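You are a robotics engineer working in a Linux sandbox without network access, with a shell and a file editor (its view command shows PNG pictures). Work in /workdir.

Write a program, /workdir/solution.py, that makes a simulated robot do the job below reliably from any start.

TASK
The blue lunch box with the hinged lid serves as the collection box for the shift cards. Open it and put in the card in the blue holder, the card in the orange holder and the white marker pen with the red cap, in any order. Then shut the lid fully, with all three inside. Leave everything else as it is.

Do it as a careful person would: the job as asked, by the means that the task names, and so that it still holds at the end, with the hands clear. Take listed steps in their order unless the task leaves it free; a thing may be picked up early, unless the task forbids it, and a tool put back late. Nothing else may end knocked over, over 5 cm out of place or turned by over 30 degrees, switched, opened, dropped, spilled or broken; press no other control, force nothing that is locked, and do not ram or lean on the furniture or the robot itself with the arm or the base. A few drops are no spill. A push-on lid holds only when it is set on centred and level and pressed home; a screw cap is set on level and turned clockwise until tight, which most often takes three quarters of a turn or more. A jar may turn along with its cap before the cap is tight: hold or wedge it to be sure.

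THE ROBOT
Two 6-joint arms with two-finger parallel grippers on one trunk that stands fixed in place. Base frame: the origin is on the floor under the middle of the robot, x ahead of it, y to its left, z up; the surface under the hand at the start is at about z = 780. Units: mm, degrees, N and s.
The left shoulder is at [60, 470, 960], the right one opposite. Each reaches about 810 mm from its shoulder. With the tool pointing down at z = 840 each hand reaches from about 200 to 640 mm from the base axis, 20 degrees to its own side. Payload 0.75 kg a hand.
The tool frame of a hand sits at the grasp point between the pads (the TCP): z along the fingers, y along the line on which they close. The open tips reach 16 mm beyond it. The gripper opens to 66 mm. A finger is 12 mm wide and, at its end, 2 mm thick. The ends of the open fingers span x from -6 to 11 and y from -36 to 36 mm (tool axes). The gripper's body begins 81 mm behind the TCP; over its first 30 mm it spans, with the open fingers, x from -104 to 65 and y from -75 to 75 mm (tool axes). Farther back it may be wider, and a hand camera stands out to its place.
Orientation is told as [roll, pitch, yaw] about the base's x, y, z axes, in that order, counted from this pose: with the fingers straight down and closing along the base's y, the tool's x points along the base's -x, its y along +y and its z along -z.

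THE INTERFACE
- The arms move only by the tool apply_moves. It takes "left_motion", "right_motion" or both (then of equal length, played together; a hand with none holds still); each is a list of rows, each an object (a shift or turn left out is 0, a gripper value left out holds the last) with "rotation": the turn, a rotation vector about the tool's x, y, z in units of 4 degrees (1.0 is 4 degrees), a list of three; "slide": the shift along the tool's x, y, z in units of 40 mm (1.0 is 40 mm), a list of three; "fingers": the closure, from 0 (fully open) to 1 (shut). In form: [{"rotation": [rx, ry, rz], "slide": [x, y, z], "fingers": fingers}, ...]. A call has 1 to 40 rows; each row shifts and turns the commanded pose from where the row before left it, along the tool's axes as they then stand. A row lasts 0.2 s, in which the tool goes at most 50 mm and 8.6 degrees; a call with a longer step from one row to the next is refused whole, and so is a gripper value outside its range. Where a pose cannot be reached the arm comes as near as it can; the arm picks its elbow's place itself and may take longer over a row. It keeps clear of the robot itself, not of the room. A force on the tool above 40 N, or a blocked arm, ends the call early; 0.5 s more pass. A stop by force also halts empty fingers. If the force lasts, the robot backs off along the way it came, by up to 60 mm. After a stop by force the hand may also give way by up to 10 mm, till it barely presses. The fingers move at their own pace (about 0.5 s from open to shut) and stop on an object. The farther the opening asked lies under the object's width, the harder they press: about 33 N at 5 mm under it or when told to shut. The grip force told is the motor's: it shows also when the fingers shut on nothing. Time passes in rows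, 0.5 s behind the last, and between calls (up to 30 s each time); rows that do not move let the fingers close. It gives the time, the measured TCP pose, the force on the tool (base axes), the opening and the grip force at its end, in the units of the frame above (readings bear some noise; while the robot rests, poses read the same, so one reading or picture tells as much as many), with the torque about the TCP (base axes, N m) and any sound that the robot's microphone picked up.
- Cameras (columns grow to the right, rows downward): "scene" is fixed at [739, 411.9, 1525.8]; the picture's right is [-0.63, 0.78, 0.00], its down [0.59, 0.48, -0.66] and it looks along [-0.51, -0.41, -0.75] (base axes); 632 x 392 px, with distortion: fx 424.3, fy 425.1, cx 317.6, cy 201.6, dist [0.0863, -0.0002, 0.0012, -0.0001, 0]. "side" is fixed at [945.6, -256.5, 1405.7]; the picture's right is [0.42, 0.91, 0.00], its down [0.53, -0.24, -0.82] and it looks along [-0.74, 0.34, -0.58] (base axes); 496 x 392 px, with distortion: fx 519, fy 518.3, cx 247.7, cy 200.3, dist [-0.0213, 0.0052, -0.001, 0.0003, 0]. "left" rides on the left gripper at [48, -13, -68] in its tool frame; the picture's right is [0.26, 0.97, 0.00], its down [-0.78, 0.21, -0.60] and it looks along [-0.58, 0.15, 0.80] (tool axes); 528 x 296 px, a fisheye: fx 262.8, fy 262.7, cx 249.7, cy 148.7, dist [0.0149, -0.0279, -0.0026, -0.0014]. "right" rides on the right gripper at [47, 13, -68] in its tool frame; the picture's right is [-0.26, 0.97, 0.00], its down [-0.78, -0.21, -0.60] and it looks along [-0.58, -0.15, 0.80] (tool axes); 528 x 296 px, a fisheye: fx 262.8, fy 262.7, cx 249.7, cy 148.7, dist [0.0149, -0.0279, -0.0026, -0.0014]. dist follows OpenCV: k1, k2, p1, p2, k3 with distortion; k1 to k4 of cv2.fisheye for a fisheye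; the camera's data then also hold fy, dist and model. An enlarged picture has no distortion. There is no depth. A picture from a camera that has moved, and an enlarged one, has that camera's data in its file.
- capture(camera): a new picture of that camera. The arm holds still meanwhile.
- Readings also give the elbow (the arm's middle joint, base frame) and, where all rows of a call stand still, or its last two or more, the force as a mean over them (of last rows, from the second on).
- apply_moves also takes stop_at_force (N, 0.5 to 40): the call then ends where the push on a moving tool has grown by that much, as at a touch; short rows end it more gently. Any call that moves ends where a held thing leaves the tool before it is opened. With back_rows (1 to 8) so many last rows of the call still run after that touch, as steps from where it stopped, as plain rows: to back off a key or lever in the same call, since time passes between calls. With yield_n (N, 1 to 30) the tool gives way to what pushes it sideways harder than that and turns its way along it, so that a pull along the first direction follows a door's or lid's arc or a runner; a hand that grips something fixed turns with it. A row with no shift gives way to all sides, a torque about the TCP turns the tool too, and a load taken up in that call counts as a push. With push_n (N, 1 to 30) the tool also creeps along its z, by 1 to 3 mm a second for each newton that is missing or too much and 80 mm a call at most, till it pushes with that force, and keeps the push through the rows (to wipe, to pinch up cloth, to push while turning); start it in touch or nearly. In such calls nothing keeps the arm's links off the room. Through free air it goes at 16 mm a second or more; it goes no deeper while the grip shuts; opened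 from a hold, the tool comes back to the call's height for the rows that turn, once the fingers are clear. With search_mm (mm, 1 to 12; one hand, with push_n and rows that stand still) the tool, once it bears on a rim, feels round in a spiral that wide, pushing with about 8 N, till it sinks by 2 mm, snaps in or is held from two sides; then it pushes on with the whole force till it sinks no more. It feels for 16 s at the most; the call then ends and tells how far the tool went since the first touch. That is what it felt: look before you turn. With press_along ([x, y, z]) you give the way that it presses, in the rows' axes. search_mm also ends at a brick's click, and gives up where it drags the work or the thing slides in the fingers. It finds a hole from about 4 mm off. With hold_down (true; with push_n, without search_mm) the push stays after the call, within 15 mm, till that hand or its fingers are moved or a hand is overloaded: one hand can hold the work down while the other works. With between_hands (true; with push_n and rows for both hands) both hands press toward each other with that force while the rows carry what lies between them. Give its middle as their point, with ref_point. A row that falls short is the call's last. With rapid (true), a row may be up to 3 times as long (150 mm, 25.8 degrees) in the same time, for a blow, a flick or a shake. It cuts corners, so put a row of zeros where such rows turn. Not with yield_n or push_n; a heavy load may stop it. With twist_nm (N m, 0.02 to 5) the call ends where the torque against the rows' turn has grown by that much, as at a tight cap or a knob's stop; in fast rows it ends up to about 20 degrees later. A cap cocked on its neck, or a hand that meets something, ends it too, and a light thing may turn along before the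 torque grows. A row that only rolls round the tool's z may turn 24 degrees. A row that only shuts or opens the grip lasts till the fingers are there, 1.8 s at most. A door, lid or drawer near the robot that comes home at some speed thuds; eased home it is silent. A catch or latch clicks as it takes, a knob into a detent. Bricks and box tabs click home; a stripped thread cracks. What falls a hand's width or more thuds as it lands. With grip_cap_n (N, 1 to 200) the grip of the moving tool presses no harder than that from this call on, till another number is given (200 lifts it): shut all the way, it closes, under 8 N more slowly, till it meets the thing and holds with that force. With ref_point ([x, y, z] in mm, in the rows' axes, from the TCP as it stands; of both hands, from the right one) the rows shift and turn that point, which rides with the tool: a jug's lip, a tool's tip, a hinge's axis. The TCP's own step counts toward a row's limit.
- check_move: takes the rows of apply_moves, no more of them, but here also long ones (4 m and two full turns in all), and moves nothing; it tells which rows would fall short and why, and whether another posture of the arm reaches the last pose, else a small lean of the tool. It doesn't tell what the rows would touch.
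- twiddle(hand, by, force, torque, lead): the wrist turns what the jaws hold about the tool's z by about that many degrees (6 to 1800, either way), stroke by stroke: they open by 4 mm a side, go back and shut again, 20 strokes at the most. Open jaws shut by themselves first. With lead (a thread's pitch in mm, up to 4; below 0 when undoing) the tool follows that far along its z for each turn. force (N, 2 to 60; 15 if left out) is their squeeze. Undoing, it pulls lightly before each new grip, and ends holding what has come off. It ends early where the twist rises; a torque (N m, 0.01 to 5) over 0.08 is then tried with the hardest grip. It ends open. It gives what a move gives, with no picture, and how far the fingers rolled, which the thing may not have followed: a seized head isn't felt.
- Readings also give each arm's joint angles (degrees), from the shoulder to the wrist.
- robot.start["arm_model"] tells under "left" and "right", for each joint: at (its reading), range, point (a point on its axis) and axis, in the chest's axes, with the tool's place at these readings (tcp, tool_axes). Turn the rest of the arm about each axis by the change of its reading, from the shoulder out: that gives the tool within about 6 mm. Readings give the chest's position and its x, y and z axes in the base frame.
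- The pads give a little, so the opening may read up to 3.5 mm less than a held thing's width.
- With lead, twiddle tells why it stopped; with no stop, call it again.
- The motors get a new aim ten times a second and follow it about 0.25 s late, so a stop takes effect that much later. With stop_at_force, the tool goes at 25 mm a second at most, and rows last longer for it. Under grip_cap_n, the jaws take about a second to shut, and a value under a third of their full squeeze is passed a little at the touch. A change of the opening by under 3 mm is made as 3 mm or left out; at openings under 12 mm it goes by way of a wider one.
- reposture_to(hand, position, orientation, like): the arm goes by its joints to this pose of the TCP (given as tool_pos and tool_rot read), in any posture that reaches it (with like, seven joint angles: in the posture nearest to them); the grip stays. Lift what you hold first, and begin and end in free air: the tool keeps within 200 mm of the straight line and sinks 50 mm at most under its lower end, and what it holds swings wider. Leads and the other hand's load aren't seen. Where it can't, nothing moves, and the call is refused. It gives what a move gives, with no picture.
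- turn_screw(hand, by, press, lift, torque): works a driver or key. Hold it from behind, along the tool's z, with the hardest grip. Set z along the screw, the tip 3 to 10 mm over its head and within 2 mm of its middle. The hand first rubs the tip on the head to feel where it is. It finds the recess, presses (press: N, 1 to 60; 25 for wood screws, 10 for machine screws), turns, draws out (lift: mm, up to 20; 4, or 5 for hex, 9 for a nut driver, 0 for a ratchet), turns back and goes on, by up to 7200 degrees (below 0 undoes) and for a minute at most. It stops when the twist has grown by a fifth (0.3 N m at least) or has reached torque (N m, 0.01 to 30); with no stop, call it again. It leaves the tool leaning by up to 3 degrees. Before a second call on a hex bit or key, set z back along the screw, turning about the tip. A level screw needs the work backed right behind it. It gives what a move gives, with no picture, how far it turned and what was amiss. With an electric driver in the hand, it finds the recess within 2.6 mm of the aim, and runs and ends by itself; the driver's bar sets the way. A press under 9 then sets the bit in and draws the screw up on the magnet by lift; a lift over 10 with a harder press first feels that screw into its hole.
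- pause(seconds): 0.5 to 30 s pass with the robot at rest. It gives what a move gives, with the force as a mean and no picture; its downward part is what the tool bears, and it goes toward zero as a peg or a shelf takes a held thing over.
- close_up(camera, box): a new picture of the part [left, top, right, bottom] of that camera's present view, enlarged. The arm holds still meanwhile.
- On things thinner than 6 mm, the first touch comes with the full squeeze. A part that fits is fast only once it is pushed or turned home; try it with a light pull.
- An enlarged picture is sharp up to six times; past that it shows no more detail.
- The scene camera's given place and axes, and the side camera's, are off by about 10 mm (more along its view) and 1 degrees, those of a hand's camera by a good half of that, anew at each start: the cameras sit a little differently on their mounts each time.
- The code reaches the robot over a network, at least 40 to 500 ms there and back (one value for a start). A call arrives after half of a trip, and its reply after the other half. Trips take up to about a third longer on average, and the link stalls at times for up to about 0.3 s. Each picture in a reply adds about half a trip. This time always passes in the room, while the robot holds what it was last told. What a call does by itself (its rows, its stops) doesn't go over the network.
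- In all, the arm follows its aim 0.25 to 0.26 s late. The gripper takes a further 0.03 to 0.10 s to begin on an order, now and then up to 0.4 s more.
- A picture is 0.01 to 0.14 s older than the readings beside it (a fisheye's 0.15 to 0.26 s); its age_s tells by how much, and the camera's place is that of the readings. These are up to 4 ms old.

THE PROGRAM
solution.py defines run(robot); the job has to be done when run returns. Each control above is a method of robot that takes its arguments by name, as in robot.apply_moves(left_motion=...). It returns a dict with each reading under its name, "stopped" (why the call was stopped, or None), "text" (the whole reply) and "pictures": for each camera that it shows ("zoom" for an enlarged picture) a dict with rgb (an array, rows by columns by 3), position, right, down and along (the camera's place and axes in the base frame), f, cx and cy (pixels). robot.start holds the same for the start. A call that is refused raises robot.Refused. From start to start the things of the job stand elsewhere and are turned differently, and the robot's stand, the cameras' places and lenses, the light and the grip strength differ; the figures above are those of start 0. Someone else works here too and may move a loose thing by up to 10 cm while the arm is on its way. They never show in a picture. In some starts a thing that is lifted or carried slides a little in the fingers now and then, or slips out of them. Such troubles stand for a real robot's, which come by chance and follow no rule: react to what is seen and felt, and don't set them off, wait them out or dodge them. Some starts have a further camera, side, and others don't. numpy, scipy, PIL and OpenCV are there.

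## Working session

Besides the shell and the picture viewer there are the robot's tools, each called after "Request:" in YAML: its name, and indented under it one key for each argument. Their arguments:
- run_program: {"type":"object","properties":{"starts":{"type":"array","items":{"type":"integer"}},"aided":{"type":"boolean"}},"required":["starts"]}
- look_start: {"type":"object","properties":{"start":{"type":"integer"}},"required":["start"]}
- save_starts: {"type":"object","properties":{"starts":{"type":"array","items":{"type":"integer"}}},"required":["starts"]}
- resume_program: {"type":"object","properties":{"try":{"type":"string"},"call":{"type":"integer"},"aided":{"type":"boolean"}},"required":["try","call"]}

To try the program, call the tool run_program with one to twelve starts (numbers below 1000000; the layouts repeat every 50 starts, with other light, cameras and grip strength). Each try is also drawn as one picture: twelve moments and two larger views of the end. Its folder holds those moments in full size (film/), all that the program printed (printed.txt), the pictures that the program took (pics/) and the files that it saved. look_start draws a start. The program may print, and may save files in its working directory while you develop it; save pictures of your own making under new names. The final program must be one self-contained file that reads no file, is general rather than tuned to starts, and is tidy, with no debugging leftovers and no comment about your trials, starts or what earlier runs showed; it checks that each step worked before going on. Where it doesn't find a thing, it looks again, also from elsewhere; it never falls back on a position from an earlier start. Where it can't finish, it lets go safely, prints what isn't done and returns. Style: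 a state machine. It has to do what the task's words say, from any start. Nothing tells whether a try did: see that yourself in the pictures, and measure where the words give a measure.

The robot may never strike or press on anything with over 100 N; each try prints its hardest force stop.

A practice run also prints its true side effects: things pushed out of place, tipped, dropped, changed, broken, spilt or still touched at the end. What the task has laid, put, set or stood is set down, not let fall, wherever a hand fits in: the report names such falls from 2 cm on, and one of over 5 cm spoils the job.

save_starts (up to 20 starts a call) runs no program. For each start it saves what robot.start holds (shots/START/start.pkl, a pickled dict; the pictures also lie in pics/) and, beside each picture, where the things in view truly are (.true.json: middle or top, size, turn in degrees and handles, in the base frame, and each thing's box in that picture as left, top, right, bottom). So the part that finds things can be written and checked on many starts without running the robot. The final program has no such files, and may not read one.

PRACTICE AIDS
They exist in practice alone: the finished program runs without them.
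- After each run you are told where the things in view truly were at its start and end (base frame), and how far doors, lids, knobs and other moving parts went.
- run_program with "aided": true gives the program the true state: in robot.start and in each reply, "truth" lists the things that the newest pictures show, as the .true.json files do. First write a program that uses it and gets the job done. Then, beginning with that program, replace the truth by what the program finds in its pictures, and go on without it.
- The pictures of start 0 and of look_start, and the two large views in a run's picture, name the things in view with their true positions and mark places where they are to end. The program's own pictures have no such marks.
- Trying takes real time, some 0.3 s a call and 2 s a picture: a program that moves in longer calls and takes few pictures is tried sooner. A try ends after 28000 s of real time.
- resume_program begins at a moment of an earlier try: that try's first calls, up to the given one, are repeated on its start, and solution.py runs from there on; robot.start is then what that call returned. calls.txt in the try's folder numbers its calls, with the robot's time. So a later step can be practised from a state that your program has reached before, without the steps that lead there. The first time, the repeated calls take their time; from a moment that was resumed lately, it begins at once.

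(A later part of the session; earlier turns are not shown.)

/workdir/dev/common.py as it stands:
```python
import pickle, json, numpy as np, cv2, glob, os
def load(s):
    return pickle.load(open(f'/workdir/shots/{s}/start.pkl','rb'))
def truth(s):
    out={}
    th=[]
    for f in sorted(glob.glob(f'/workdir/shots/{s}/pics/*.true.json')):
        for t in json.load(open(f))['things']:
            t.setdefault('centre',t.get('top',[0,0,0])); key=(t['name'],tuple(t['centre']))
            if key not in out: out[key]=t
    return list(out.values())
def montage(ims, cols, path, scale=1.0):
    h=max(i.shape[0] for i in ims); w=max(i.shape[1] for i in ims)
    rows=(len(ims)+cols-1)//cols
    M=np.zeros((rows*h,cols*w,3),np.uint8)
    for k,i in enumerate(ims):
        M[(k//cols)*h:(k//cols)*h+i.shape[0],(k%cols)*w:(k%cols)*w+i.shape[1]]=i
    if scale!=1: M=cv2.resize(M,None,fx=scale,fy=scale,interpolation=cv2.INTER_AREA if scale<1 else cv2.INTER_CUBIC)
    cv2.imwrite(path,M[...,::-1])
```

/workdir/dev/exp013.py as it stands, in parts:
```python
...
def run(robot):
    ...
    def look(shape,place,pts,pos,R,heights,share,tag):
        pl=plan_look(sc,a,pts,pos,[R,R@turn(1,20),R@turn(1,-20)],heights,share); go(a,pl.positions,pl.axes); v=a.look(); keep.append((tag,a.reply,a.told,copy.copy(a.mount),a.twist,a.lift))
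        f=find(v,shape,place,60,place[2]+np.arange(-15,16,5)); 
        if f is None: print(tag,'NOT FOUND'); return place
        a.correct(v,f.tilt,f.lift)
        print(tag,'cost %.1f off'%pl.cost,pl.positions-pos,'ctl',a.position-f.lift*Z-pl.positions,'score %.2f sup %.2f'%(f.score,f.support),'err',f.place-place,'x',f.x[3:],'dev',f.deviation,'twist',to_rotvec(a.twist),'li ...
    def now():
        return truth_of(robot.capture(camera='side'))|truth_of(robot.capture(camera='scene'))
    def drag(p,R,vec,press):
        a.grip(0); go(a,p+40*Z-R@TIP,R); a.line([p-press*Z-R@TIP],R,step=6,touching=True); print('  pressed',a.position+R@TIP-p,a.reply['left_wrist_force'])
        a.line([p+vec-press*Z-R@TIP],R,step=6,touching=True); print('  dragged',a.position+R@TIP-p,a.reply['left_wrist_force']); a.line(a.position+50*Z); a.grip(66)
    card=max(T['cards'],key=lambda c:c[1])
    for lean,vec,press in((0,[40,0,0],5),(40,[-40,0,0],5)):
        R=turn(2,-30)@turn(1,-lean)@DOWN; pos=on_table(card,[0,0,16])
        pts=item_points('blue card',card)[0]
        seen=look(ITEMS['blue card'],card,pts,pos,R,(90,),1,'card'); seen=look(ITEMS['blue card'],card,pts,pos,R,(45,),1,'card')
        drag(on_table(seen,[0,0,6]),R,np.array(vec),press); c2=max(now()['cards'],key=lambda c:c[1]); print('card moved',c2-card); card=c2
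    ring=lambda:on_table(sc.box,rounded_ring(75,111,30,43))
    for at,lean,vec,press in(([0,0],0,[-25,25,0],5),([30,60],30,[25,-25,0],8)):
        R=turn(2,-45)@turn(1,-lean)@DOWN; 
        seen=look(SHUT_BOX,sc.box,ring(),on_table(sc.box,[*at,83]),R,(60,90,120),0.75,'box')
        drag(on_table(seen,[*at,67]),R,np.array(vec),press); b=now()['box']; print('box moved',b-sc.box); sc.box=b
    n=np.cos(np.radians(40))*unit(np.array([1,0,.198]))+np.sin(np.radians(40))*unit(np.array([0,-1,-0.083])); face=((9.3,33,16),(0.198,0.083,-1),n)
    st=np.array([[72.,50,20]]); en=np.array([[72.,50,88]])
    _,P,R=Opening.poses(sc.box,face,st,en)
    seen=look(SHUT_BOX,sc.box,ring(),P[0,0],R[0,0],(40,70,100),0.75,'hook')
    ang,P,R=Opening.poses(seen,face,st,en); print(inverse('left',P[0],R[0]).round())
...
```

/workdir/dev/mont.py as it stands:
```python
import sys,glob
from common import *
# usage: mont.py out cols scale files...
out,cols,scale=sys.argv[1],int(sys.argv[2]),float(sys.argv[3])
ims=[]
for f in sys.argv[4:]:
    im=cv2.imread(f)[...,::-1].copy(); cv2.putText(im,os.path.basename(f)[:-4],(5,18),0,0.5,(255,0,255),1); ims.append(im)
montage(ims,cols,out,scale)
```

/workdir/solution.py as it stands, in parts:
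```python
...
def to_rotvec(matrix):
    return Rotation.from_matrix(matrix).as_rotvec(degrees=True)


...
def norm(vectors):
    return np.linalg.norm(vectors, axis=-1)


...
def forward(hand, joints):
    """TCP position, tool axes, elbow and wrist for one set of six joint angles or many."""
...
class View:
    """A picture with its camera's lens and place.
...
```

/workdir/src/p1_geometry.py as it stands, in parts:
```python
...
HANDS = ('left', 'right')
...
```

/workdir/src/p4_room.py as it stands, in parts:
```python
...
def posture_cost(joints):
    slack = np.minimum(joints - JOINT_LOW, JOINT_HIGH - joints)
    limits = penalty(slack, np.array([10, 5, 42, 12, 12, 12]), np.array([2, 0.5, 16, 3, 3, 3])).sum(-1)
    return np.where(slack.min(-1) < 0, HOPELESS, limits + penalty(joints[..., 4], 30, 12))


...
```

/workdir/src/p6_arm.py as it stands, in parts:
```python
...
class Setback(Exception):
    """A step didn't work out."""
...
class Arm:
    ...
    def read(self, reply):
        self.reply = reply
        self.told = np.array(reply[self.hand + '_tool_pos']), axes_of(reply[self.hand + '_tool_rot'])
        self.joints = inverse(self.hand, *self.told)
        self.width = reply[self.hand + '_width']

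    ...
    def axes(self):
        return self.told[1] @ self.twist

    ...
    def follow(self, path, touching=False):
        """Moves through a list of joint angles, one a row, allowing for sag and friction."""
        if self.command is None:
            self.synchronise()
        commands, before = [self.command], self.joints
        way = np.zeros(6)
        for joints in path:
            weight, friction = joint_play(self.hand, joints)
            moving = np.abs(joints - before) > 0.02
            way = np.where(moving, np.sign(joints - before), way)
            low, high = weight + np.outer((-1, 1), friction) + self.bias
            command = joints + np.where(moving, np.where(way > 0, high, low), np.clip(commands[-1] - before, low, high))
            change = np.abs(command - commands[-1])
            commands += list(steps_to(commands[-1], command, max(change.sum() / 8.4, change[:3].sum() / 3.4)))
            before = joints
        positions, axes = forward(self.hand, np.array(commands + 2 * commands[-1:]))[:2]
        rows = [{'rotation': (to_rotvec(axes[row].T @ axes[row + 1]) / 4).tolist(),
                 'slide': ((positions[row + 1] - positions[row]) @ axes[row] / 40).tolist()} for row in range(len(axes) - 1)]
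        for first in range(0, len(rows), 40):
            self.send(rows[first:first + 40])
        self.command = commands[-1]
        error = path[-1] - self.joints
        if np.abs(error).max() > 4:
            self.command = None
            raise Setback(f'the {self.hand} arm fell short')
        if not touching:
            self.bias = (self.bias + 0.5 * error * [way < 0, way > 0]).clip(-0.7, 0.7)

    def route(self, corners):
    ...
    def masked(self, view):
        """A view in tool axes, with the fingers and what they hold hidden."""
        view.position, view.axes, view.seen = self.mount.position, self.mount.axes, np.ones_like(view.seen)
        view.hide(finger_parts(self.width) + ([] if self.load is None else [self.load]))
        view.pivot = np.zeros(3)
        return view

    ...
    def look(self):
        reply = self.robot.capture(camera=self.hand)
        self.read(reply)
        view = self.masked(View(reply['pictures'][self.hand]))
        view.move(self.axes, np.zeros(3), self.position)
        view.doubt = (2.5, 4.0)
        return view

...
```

```bash
cd /workdir; python - <<'E'
p='src/p6_arm.py'; s=open(p).read()
s=s.replace('''        reply = self.robot.capture(camera=self.hand)
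        self.read(reply)
        view = self.masked(View(reply['pictures'][self.hand]))
''','''        self.read(self.robot.pause(seconds=0.5))
        view = self.masked(View(self.robot.capture(camera=self.hand)['pictures'][self.hand]))
''').replace("commands + 2 * commands[-1:]","commands + commands[-1:]")
open(p,'w').write(s)
E
sed -i 's/keep.append((tag,a.reply,/keep.append((tag,v.rgb,/' dev/exp013.py; cat src/p[1-6]*.py dev/exp013.py > solution.py
```

```text
(no output)
```

Request:
run_program:
  starts: [18]
  aided: true

```text
start 18: the program crashed; ended at 78 s after 29 calls; force stops 0; side effects: shift card is still touched; picture: runs/014_start18/film.png
truly, at the start (base frame, mm): second lunch box lid middle [452.0, 49.0, 847.0], turned to -0.0 degrees (shut 0.0, open 105.0); shift card holder middle [489.0, 262.0, 783.0], turned 17.0 degrees; shift card holder middle [362.0, -168.0, 783.0], turned -18.0 degrees; marker pen middle [320.0, -9.0, 789.0], turned -94.0 degrees; lunch box middle [449.0, 49.0, 801.0], turned 102.0 degrees; steel hob knob middle [399.0, -292.0, 792.0], turned 176.0 degrees; steel hob knob middle [451.0, -291.0, 792.0], turned -180.0 degrees; steel hob knob middle [498.0, -292.0, 792.0], turned -177.0 degrees; drilled valve casting middle [592.0, -38.0, 792.0], turned 180.0 degrees; 20 mm gauge block middle [565.0, -250.0, 790.0], turned -176.0 degrees; height gauge set key middle [700.0, -181.0, 977.0], slid to -0.0 (shut 0.0, open 5.0); height gauge plunger middle [700.0, -210.0, 1004.0], slid to -0.0 (shut 0.0, open 60.0)
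truly, at the end (base frame, mm): second lunch box lid middle [452.0, 49.0, 847.0], turned to -0.0 degrees (shut 0.0, open 105.0); shift card holder middle [528.0, 258.0, 783.0], turned 17.0 degrees; shift card holder middle [362.0, -168.0, 783.0], turned -18.0 degrees; marker pen middle [320.0, -9.0, 789.0], turned -94.0 degrees; main bench right drawer middle [620.0, 164.0, 666.0], slid to 0.0 (shut 0.0, open 320.0); lunch box middle [449.0, 49.0, 801.0], turned 102.0 degrees; drilled valve casting middle [592.0, -38.0, 792.0], turned 180.0 degrees; drilled valve casting middle [667.0, -39.0, 792.0], turned 180.0 degrees; steel hob knob middle [399.0, -292.0, 792.0], turned 176.0 degrees; drilled valve casting middle [742.0, -41.0, 792.0], turned 180.0 degrees; steel hob knob middle [451.0, -291.0, 792.0], turned -180.0 degrees; steel hob knob middle [498.0, -292.0, 792.0], turned -177.0 degrees
truly, parts that move: second lunch box lid turns from 0 (shut) to 105 (open) degrees: -0 at the start, -0 to -0 on the way, -0 at the end; height gauge set key slides from 0 (shut) to 5 (open) mm: -0 at the start, -0 to -0 on the way, -0 at the end; height gauge plunger slides from 0 (shut) to 60 (open) mm: -0 at the start, -0 to -0 on the way, -0 at the end; main bench right drawer slides from 0 (shut) to 320 (open) mm: 0 at the start, 0 to 0 on the way, 0 at the end
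left [ 170.4  260.8 1059.7]
right [ 169.  -261.2 1060.3]
card cost 0.3 off [-20.   0.  90.] ctl [ 1.7 -0.4  0.7] score 0.60 sup 0.94 err [ 3.1  3.6 -0.1] x [-0.7 -1.   0.4] dev [2.1 2.6 0.4 1.4 1.2 1.5] twist [ 0.1 -1.2 -0. ] lift 0.4
card cost 0.2 off [  0. -20.  45.] ctl [-0.4 -0.7 -0.1] score 0.53 sup 0.82 err [ 3.1  1.9 -0.2] x [-0.4 -0.6  0.1] dev [1.  1.4 0.4 1.4 1.  0.9] twist [ 0.2 -2.   0. ] lift 0.5
  pressed [ 1.3 -0.1 -0.9] [5.2, -3.2, 13.8]
  dragged [41.2 -2.4 -0.9] [-22.6, 8.5, 6.4]
card moved [36. -3.  0.]
card cost 0.6 off [-40.  40.  90.] ctl [-0.2  0.2  0. ] score 0.65 sup 0.95 err [ 2.  -1.7 -0. ] x [-0.3 -0.   1.4] dev [1.3 1.6 0.6 0.9 1.  2.2] twist [ 0.4 -2.2 -0.1] lift 1.9
card cost 0.5 off [-40. -20.  45.] ctl [-1.9 -0.2 -1.5] score 0.55 sup 0.83 err [ 0.7 -1.8 -0. ] x [ 0.2  1.1 -0. ] dev [0.6 1.2 0.5 1.3 0.7 1.3] twist [ 0.7 -1.1 -0.2] lift 1.9
Traceback (most recent call last):
  File "solution.py", line 1134, in run
    drag(on_table(seen,[0,0,6]),R,np.array(vec),press); c2=max(now()['cards'],key=lambda c:c[1]); print('card moved',c2-card); card=c2
    ~~~~^^^^^^^^^^^^^^^^^^^^^^^^^^^^^^^^^^^^^^^^^^^^^^
  File "solution.py", line 1127, in drag
    a.grip(0); go(a,p+40*Z-R@TIP,R); a.line([p-press*Z-R@TIP],R,step=6,touching=True); print('  pressed',a.position+R@TIP-p,a.reply['left_wrist_force'])
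                                     ~~~~~~^^^^^^^^^^^^^^^^^^^^^^^^^^^^^^^^^^^^^^^^^^
  File "solution.py", line 1055, in line
    self.follow(path, touching)
    ~~~~~~~~~~~^^^^^^^^^^^^^^^^
  File "solution.py", line 1032, in follow
    raise Setback(f'the {self.hand} arm fell short')
<run_path>.Setback: the left arm fell short
```

```bash
cd /workdir; python - <<'E'
p='src/p6_arm.py'; s=open(p).read()
s=s.replace('''        error = path[-1] - self.joints
        if np.abs(error).max() > 4:
            self.command = None
            raise Setback(f'the {self.hand} arm fell short')
        if not touching:
            self.bias = (self.bias + 0.5 * error * [way < 0, way > 0]).clip(-0.7, 0.7)
''','''        position, axes = forward(self.hand, path[-1])[:2]
        if norm(position - self.told[0]) > 20 or norm(to_rotvec(axes.T @ self.told[1])) > 7:
            self.command = None
            raise Setback(f'the {self.hand} arm fell short')
        if not touching:
            self.bias = (self.bias + 0.5 * (path[-1] - self.joints) * [way < 0, way > 0]).clip(-0.6, 0.6)
''')
open(p,'w').write(s)
E
sed -i 's/((0,\[40,0,0\],5),(40,\[-40,0,0\],5))/((0,[60,0,0],5),(28,[-60,0,0],5))/' dev/exp013.py; cat src/p[1-6]*.py dev/exp013.py > solution.py
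```

```text
(no output)
```

Request:
run_program:
  starts: [18]
  aided: true

```text
start 18: the program crashed; ended at 96 s after 41 calls; force stops 1, the hardest at 40 N; side effects: none; picture: runs/015_start18/film.png
truly, at the start (base frame, mm): second lunch box lid middle [452.0, 49.0, 847.0], turned to -0.0 degrees (shut 0.0, open 105.0); shift card holder middle [489.0, 262.0, 783.0], turned 17.0 degrees; shift card holder middle [362.0, -168.0, 783.0], turned -18.0 degrees; marker pen middle [320.0, -9.0, 789.0], turned -94.0 degrees; lunch box middle [449.0, 49.0, 801.0], turned 102.0 degrees; steel hob knob middle [399.0, -292.0, 792.0], turned 176.0 degrees; steel hob knob middle [451.0, -291.0, 792.0], turned -180.0 degrees; steel hob knob middle [498.0, -292.0, 792.0], turned -177.0 degrees; drilled valve casting middle [592.0, -38.0, 792.0], turned 180.0 degrees; 20 mm gauge block middle [565.0, -250.0, 790.0], turned -176.0 degrees; height gauge set key middle [700.0, -181.0, 977.0], slid to -0.0 (shut 0.0, open 5.0); height gauge plunger middle [700.0, -210.0, 1004.0], slid to -0.0 (shut 0.0, open 60.0)
truly, at the end (base frame, mm): second lunch box lid middle [452.0, 49.0, 847.0], turned to -0.0 degrees (shut 0.0, open 105.0); shift card holder middle [503.0, 256.0, 783.0], turned 17.0 degrees; shift card holder middle [362.0, -168.0, 783.0], turned -18.0 degrees; marker pen middle [320.0, -9.0, 789.0], turned -94.0 degrees; lunch box middle [449.0, 49.0, 801.0], turned 102.0 degrees; drilled valve casting middle [592.0, -38.0, 792.0], turned 180.0 degrees; drilled valve casting middle [667.0, -39.0, 792.0], turned 180.0 degrees; main bench right drawer middle [620.0, 164.0, 666.0], slid to 0.0 (shut 0.0, open 320.0);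 drilled valve casting middle [742.0, -41.0, 792.0], turned 180.0 degrees; 20 mm gauge block middle [565.0, -250.0, 790.0], turned -176.0 degrees; height gauge set key middle [700.0, -181.0, 977.0], slid to -0.0 (shut 0.0, open 5.0); steel hob knob middle [399.0, -292.0, 792.0], turned 176.0 degrees; steel hob knob middle [451.0, -291.0, 792.0], turned -180.0 degrees; steel hob knob middle [498.0, -292.0, 792.0], turned -177.0 degrees; height gauge plunger middle [700.0, -210.0, 1004.0], slid to -0.0 (shut 0.0, open 60.0)
truly, parts that move: second lunch box lid turns from 0 (shut) to 105 (open) degrees: -0 at the start, -0 to -0 on the way, -0 at the end; height gauge set key slides from 0 (shut) to 5 (open) mm: -0 at the start, -0 to -0 on the way, -0 at the end; height gauge plunger slides from 0 (shut) to 60 (open) mm: -0 at the start, -0 to -0 on the way, -0 at the end; main bench right drawer slides from 0 (shut) to 320 (open) mm: 0 at the start, 0 to 0 on the way, 0 at the end
left [ 170.5  260.7 1059.3]
right [ 169.4 -261.4 1060.1]
card cost 0.3 off [-20.   0.  90.] ctl [ 0.8 -0.6  0.3] score 0.61 sup 0.94 err [ 2.9  3.7 -0.1] x [-0.7 -0.8  0.7] dev [2.1 2.6 0.4 1.4 1.3 1.5] twist [ 0.2 -1.   0. ] lift 0.7
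card cost 0.2 off [  0. -20.  45.] ctl [ 0.1 -0.6  0.6] score 0.53 sup 0.83 err [ 3.   1.9 -0.1] x [-0.5 -0.6  0.1] dev [0.9 1.5 0.4 1.4 1.  0.8] twist [ 0.3 -1.8  0. ] lift 0.8
  pressed [ 2.1 -0.  -0.6] [6.1, -3.7, 14.4]
  dragged [61.  -2.2 -0.6] [-24.7, 9.0, 5.5]
card moved [53. -3.  0.]
card cost 0.4 off [-60.  20.  90.] ctl [0.1 0.2 0.8] score 0.67 sup 0.96 err [ 0.2 -4.4 -0.8] x [-0.1  0.1  1.5] dev [1.  1.6 0.6 0.9 0.8 2.3] twist [ 0.4 -1.8 -0.1] lift 2.3
card cost 0.3 off [-20. -20.  45.] ctl [-0.4 -1.4 -0.1] score 0.56 sup 0.85 err [-0.5 -3.7 -1. ] x [0.3 0.4 0.2] dev [0.4 0.7 0.4 0.7 0.6 0.8] twist [ 0.4 -1.3 -0. ] lift 2.5
  pressed [ 3.2 -0.1  2.5] [-2.8, 0.8, 13.7]
  dragged [-54.7  -2.5   3. ] [16.4, -4.9, -2.6]
card moved [-39.  -3.   0.]
box cost 0.3 off [-80.   0.  60.] ctl [ 0.1  0.2 -0.9] score 0.52 sup 0.72 err [0.6 1.9 1.5] x [-0.9  2.4 -4.9] dev [1.1 0.9 0.3 0.4 0.6 1.1] twist [ 2.7 -0.3 -0. ] lift -2.4
Traceback (most recent call last):
  File "solution.py", line 1139, in run
    drag(on_table(seen,[*at,67]),R,np.array(vec),press); b=now()['box']; print('box moved',b-sc.box); sc.box=b
    ~~~~^^^^^^^^^^^^^^^^^^^^^^^^^^^^^^^^^^^^^^^^^^^^^^^
  File "solution.py", line 1127, in drag
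    a.grip(0); go(a,p+40*Z-R@TIP,R); a.line([p-press*Z-R@TIP],R,step=6,touching=True); print('  pressed',a.position+R@TIP-p,a.reply['left_wrist_force'])
                                     ~~~~~~^^^^^^^^^^^^^^^^^^^^^^^^^^^^^^^^^^^^^^^^^^
  File "solution.py", line 1055, in line
    self.follow(path, touching)
    ~~~~~~~~~~~^^^^^^^^^^^^^^^^
  File "solution.py", line 1027, in follow
    self.send(rows[first:first + 40])
    ~~~~~~~~~^^^^^^^^^^^^^^^^^^^^^^^^
  File "solution.py", line 1006, in send
    raise Setback(f'the {self.hand} arm stopped: {self.reply["stopped"]}')
<run_path>.Setback: the left arm stopped: stopped in row 4 (left hand): the force on the tool passed its limit at 40 N (the readings are from after the stop); the commanded pose is now the measured one
```

```bash
cd /workdir; cat > dev/t_force.py <<'E'
from lib import *
np.set_printoptions(precision=1,suppress=True,linewidth=160)
for s in (0,1,4):
  for hand in HANDS:
    D=np.array([(q1[2],norm(np.array(F)),step) for h,q0,c0,c,q1,step,F,qj in pickle.load(open(f'/workdir/runs/012_start{s}/log.pkl','rb')) if h==hand])
    T=D[:,1]*0.3*np.sin(np.radians(D[:,0]-11.3)/2); i=np.argsort(-D[:,1])[:5]
    print(s,hand,'torque pct',np.percentile(T,[50,90,100]),'top',[tuple(D[k].round().tolist()) for k in i])
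E
python dev/t_force.py; tail -5 runs/015_start18/calls.txt | cut -c1-400; python dev/mont.py tmp/m.png 3 1 runs/015_start18/pics/0[0-9][1-9]_left.png runs/015_start18/pics/0[1-9]0_left.png
```

```text
0 left torque pct [2.9 3.6 4.1] top [(73.0, 23.0, 25.0), (74.0, 22.0, 25.0), (77.0, 21.0, 25.0), (77.0, 21.0, 8.0), (77.0, 20.0, 8.0)]
0 right torque pct [3.2 3.6 3.9] top [(60.0, 26.0, 8.0), (63.0, 25.0, 25.0), (77.0, 21.0, 8.0), (79.0, 20.0, 25.0), (90.0, 20.0, 25.0)]
1 left torque pct [3.1 3.6 3.8] top [(60.0, 25.0, 8.0), (56.0, 25.0, 25.0), (64.0, 24.0, 8.0), (65.0, 24.0, 25.0), (77.0, 23.0, 8.0)]
1 right torque pct [2.8 3.4 3.6] top [(49.0, 25.0, 8.0), (47.0, 25.0, 25.0), (68.0, 24.0, 8.0), (59.0, 24.0, 25.0), (87.0, 16.0, 25.0)]
4 left torque pct [3.  3.7 4. ] top [(48.0, 31.0, 8.0), (50.0, 28.0, 25.0), (56.0, 27.0, 25.0), (60.0, 27.0, 8.0), (53.0, 27.0, 25.0)]
4 right torque pct [2.8 3.5 3.6] top [(47.0, 28.0, 8.0), (49.0, 27.0, 25.0), (93.0, 19.0, 25.0), (76.0, 19.0, 25.0), (89.0, 18.0, 8.0)]
37 82.2 s capture
38 83.5 s apply_moves
39 92.2 s apply_moves
40 94.9 s apply_moves
41 96.3 s apply_moves[ WARN:0@0.061] global loadsave.cpp:275 findDecoder imread_('runs/015_start18/pics/0[1-9]0_left.png'): can't open/read file: check file path/integrity
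Traceback (most recent call last):
  File "/workdir/dev/mont.py", line 7, in <module>
    im=cv2.imread(f)[...,::-1].copy(); cv2.putText(im,os.path.basename(f)[:-4],(5,18),0,0.5,(255,0,255),1); ims.append(im)
       ~~~~~~~~~~~~~^^^^^^^^^^
TypeError: 'NoneType' object is not subscriptable
```

View /workdir/tmp/m.png

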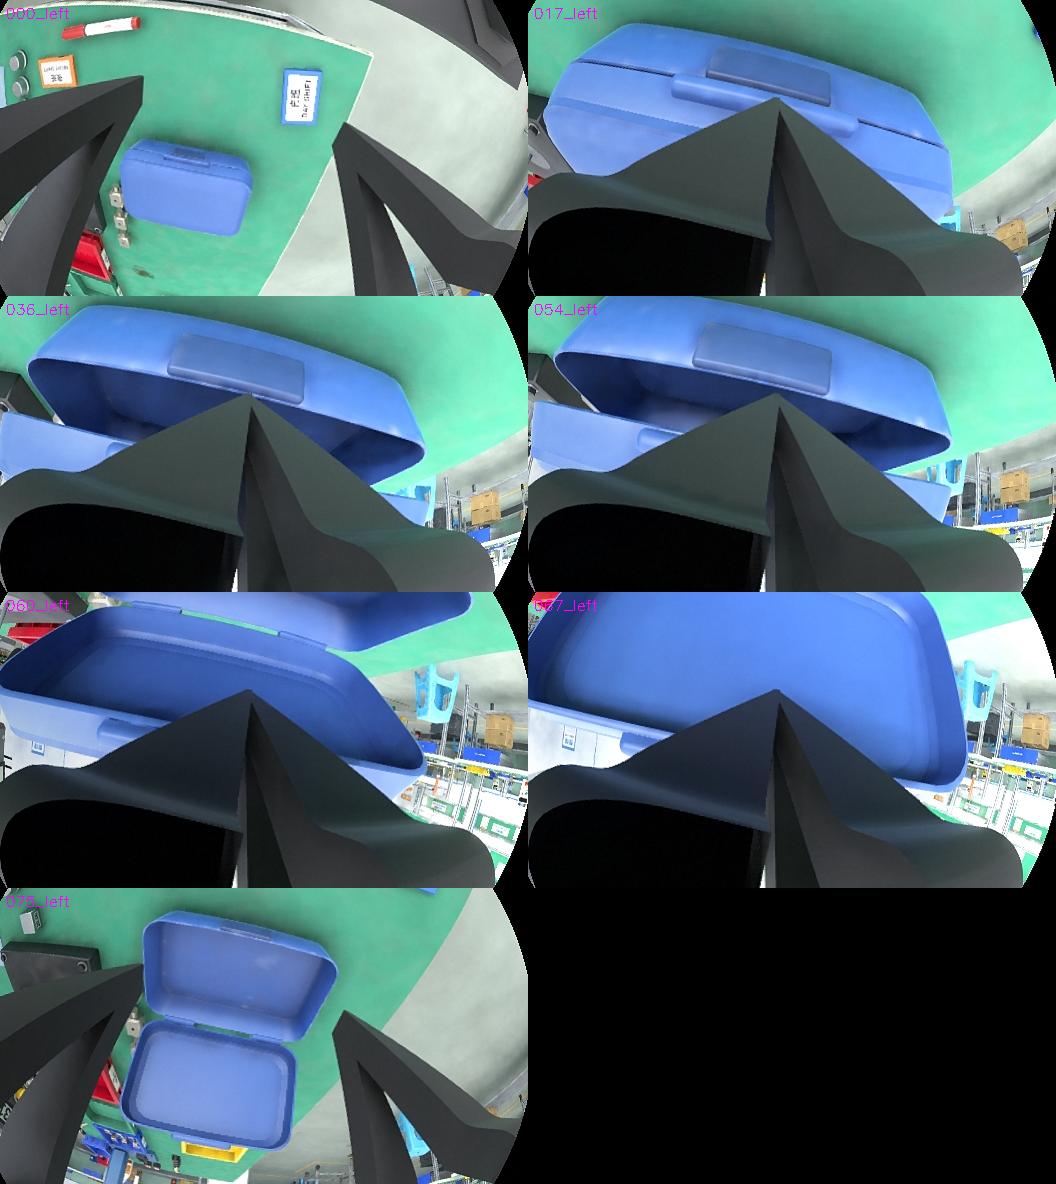

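```bash
cd /workdir; sed -i 's/np.array(\[10, 5, 42, 12, 12, 12\]), np.array(\[2, 0.5, 16, 3, 3, 3\])/np.array([10, 5, 44, 12, 12, 12]), np.array([2, 0.5, 23, 3, 3, 3])/' src/p4_room.py
python - <<'E'
p='/workdir/dev/exp013.py'; s=open(p).read()
s=s.replace("((0,[60,0,0],5),(28,[-60,0,0],5))","((28,[-60,0,0],8),)").replace("(([0,0],0,[-25,25,0],5),([30,60],30,[25,-25,0],8))","(([0,0],25,[-35,35,0],7),([30,60],25,[35,-35,0],7))")
open(p,'w').write(s)
E
cat src/p[1-6]*.py dev/exp013.py > solution.py
```

```text
(no output)
```

Request:
run_program:
  starts: [18]
  aided: true

```text
start 18: the program crashed; ended at 130 s after 55 calls; force stops 0; side effects: none; picture: runs/016_start18/film.png
truly, at the start (base frame, mm): second lunch box lid middle [452.0, 49.0, 847.0], turned to -0.0 degrees (shut 0.0, open 105.0); shift card holder middle [489.0, 262.0, 783.0], turned 17.0 degrees; shift card holder middle [362.0, -168.0, 783.0], turned -18.0 degrees; marker pen middle [320.0, -9.0, 789.0], turned -94.0 degrees; lunch box middle [449.0, 49.0, 801.0], turned 102.0 degrees; steel hob knob middle [399.0, -292.0, 792.0], turned 176.0 degrees; steel hob knob middle [451.0, -291.0, 792.0], turned -180.0 degrees; steel hob knob middle [498.0, -292.0, 792.0], turned -177.0 degrees; drilled valve casting middle [592.0, -38.0, 792.0], turned 180.0 degrees; 20 mm gauge block middle [565.0, -250.0, 790.0], turned -176.0 degrees; height gauge set key middle [700.0, -181.0, 977.0], slid to -0.0 (shut 0.0, open 5.0); height gauge plunger middle [700.0, -210.0, 1004.0], slid to -0.0 (shut 0.0, open 60.0)
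truly, at the end (base frame, mm): second lunch box lid middle [456.0, 36.0, 847.0], turned to -0.0 degrees (shut 0.0, open 105.0); shift card holder middle [445.0, 259.0, 783.0], turned 16.0 degrees; shift card holder middle [362.0, -168.0, 783.0], turned -18.0 degrees; marker pen middle [320.0, -9.0, 789.0], turned -94.0 degrees; lunch box middle [453.0, 36.0, 801.0], turned 97.0 degrees; drilled valve casting middle [592.0, -38.0, 792.0], turned 180.0 degrees; drilled valve casting middle [667.0, -39.0, 792.0], turned 180.0 degrees; drilled valve casting middle [742.0, -41.0, 792.0], turned 180.0 degrees; height gauge set key middle [700.0, -181.0, 977.0], slid to -0.0 (shut 0.0, open 5.0); main bench right drawer middle [620.0, 164.0, 666.0], slid to 0.0 (shut 0.0, open 320.0); 20 mm gauge block middle [565.0, -250.0, 790.0], turned -176.0 degrees; height gauge plunger middle [700.0, -210.0, 1004.0], slid to -0.0 (shut 0.0, open 60.0); steel hob knob middle [498.0, -292.0, 792.0], turned -177.0 degrees; steel hob knob middle [451.0, -291.0, 792.0], turned -180.0 degrees; steel hob knob middle [399.0, -292.0, 792.0], turned 176.0 degrees
truly, parts that move: second lunch box lid turns from 0 (shut) to 105 (open) degrees: -0 at the start, -0 to -0 on the way, -0 at the end; height gauge set key slides from 0 (shut) to 5 (open) mm: -0 at the start, -0 to -0 on the way, -0 at the end; height gauge plunger slides from 0 (shut) to 60 (open) mm: -0 at the start, -0 to -0 on the way, -0 at the end; main bench right drawer slides from 0 (shut) to 320 (open) mm: 0 at the start, 0 to 0 on the way, 0 at the end
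 170.6  260.5 1059.8]
right [ 169.7 -261.3 1060.1]
card cost 0.4 off [-60.  20.  90.] ctl [ 1.1 -0.1  0.5] score 0.52 sup 0.93 err [ 1.  -4.4 -1.2] x [-0.7 -1.3  1.8] dev [1.  1.6 0.6 0.9 0.9 2.4] twist [-0.  -1.5  0. ] lift 1.8
card cost 0.5 off [ 0.  0. 45.] ctl [ 0.6 -1.3  0.8] score 0.53 sup 0.84 err [ 1.9  0.5 -0.8] x [-0.4 -0.1 -0.2] dev [0.9 1.  0.4 1.  0.9 0.8] twist [ 0.3 -1.7 -0. ] lift 1.5
  pressed [ 3.5 -1.8  1.6] [-0.3, 0.4, 15.8]
  dragged [-53.1  -2.1   2.1] [15.1, -6.7, -1.5]
card moved [-44.  -3.  -1.]
box cost 0.2 off [-20.   0.  60.] ctl [ 0.1 -1.   1.1] score 0.55 sup 0.45 err [ 0.9  1.  -0.5] x [ 0.9  1.2 -3.5] dev [2.9 4.1 1.4 1.4 1.  0.7] twist [ 0.5 -0.2 -0.1] lift -2.0
  pressed [ 1.6 -2.7  4.9] [3.5, -3.9, 15.2]
  dragged [-31.8  31.4   5.6] [15.5, -14.3, 2.9]
box moved [-19.7  20.7   0.7]
box cost 0.2 off [-20. -20.  60.] ctl [-1.4 -0.4 -1.2] score 0.57 sup 0.42 err [-2.5 -1.5 -0.6] x [-0.7  0.5 -0.7] dev [2.1 2.  0.8 0.9 0.8 1.9] twist [ 1.3 -0.4 -0.5] lift -2.7
  pressed [ 2.5 -2.9  4.5] [1.1, -0.3, 15.8]
  dragged [ 37.1 -36.9   4.7] [-15.3, 14.2, 8.0]
box moved [ 28.4 -32.8  -6.4]
hook cost 0.4 off [-100.    0.   70.] ctl [-0.   1.  -3.6] score 0.56 sup 0.54 err [-4.3 -1.5 -0. ] x [-1.6 -1.4  5.5] dev [1.2 1.  0.4 0.5 0.6 0.7] twist [ 2.1 -1.9  0.9] lift 2.8
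[[29. 76. 11. 45. 86. -1.]
 [31. 76. 11. 45. 85.  0.]
 [32. 67. 30. 46. 78. -6.]
 [32. 66. 30. 45. 79. -5.]
 [32. 63. 31. 45. 79. -4.]
 [32. 60. 34. 45. 79. -4.]
 [33. 55. 39. 45. 79. -3.]
 [34. 50. 45. 45. 77. -3.]
 [35. 45. 51. 45. 76. -3.]
 [37. 41. 57. 46. 74. -3.]
 [38. 36. 63. 46. 71. -3.]
 [40. 32. 69. 46. 69. -3.]
 [42. 29. 74. 47. 66. -3.]]
0.0 ctl [-14.3   9.4  25.4] lid -0.0 [-5.  -1.6  1.1]
0.0 ctl [ 5.1 -4.3 53.4] lid -0.0 [-5.  -1.6  1.1]
Traceback (most recent call last):
  File "solution.py", line 1147, in run
    a.line(P[0,k],R[0,k],step=4,touching=True); t=truth_of(a.reply); print(ang[k],'ctl',a.position-P[0,k],'lid',t.get('lid'),t.get('box',0)-sc.box)
    ~~~~~~^^^^^^^^^^^^^^^^^^^^^^^^^^^^^^^^^^^^
  File "solution.py", line 1055, in line
    self.follow(path, touching)
    ~~~~~~~~~~~^^^^^^^^^^^^^^^^
  File "solution.py", line 1032, in follow
    raise Setback(f'the {self.hand} arm fell short')
<run_path>.Setback: the left arm fell short
```

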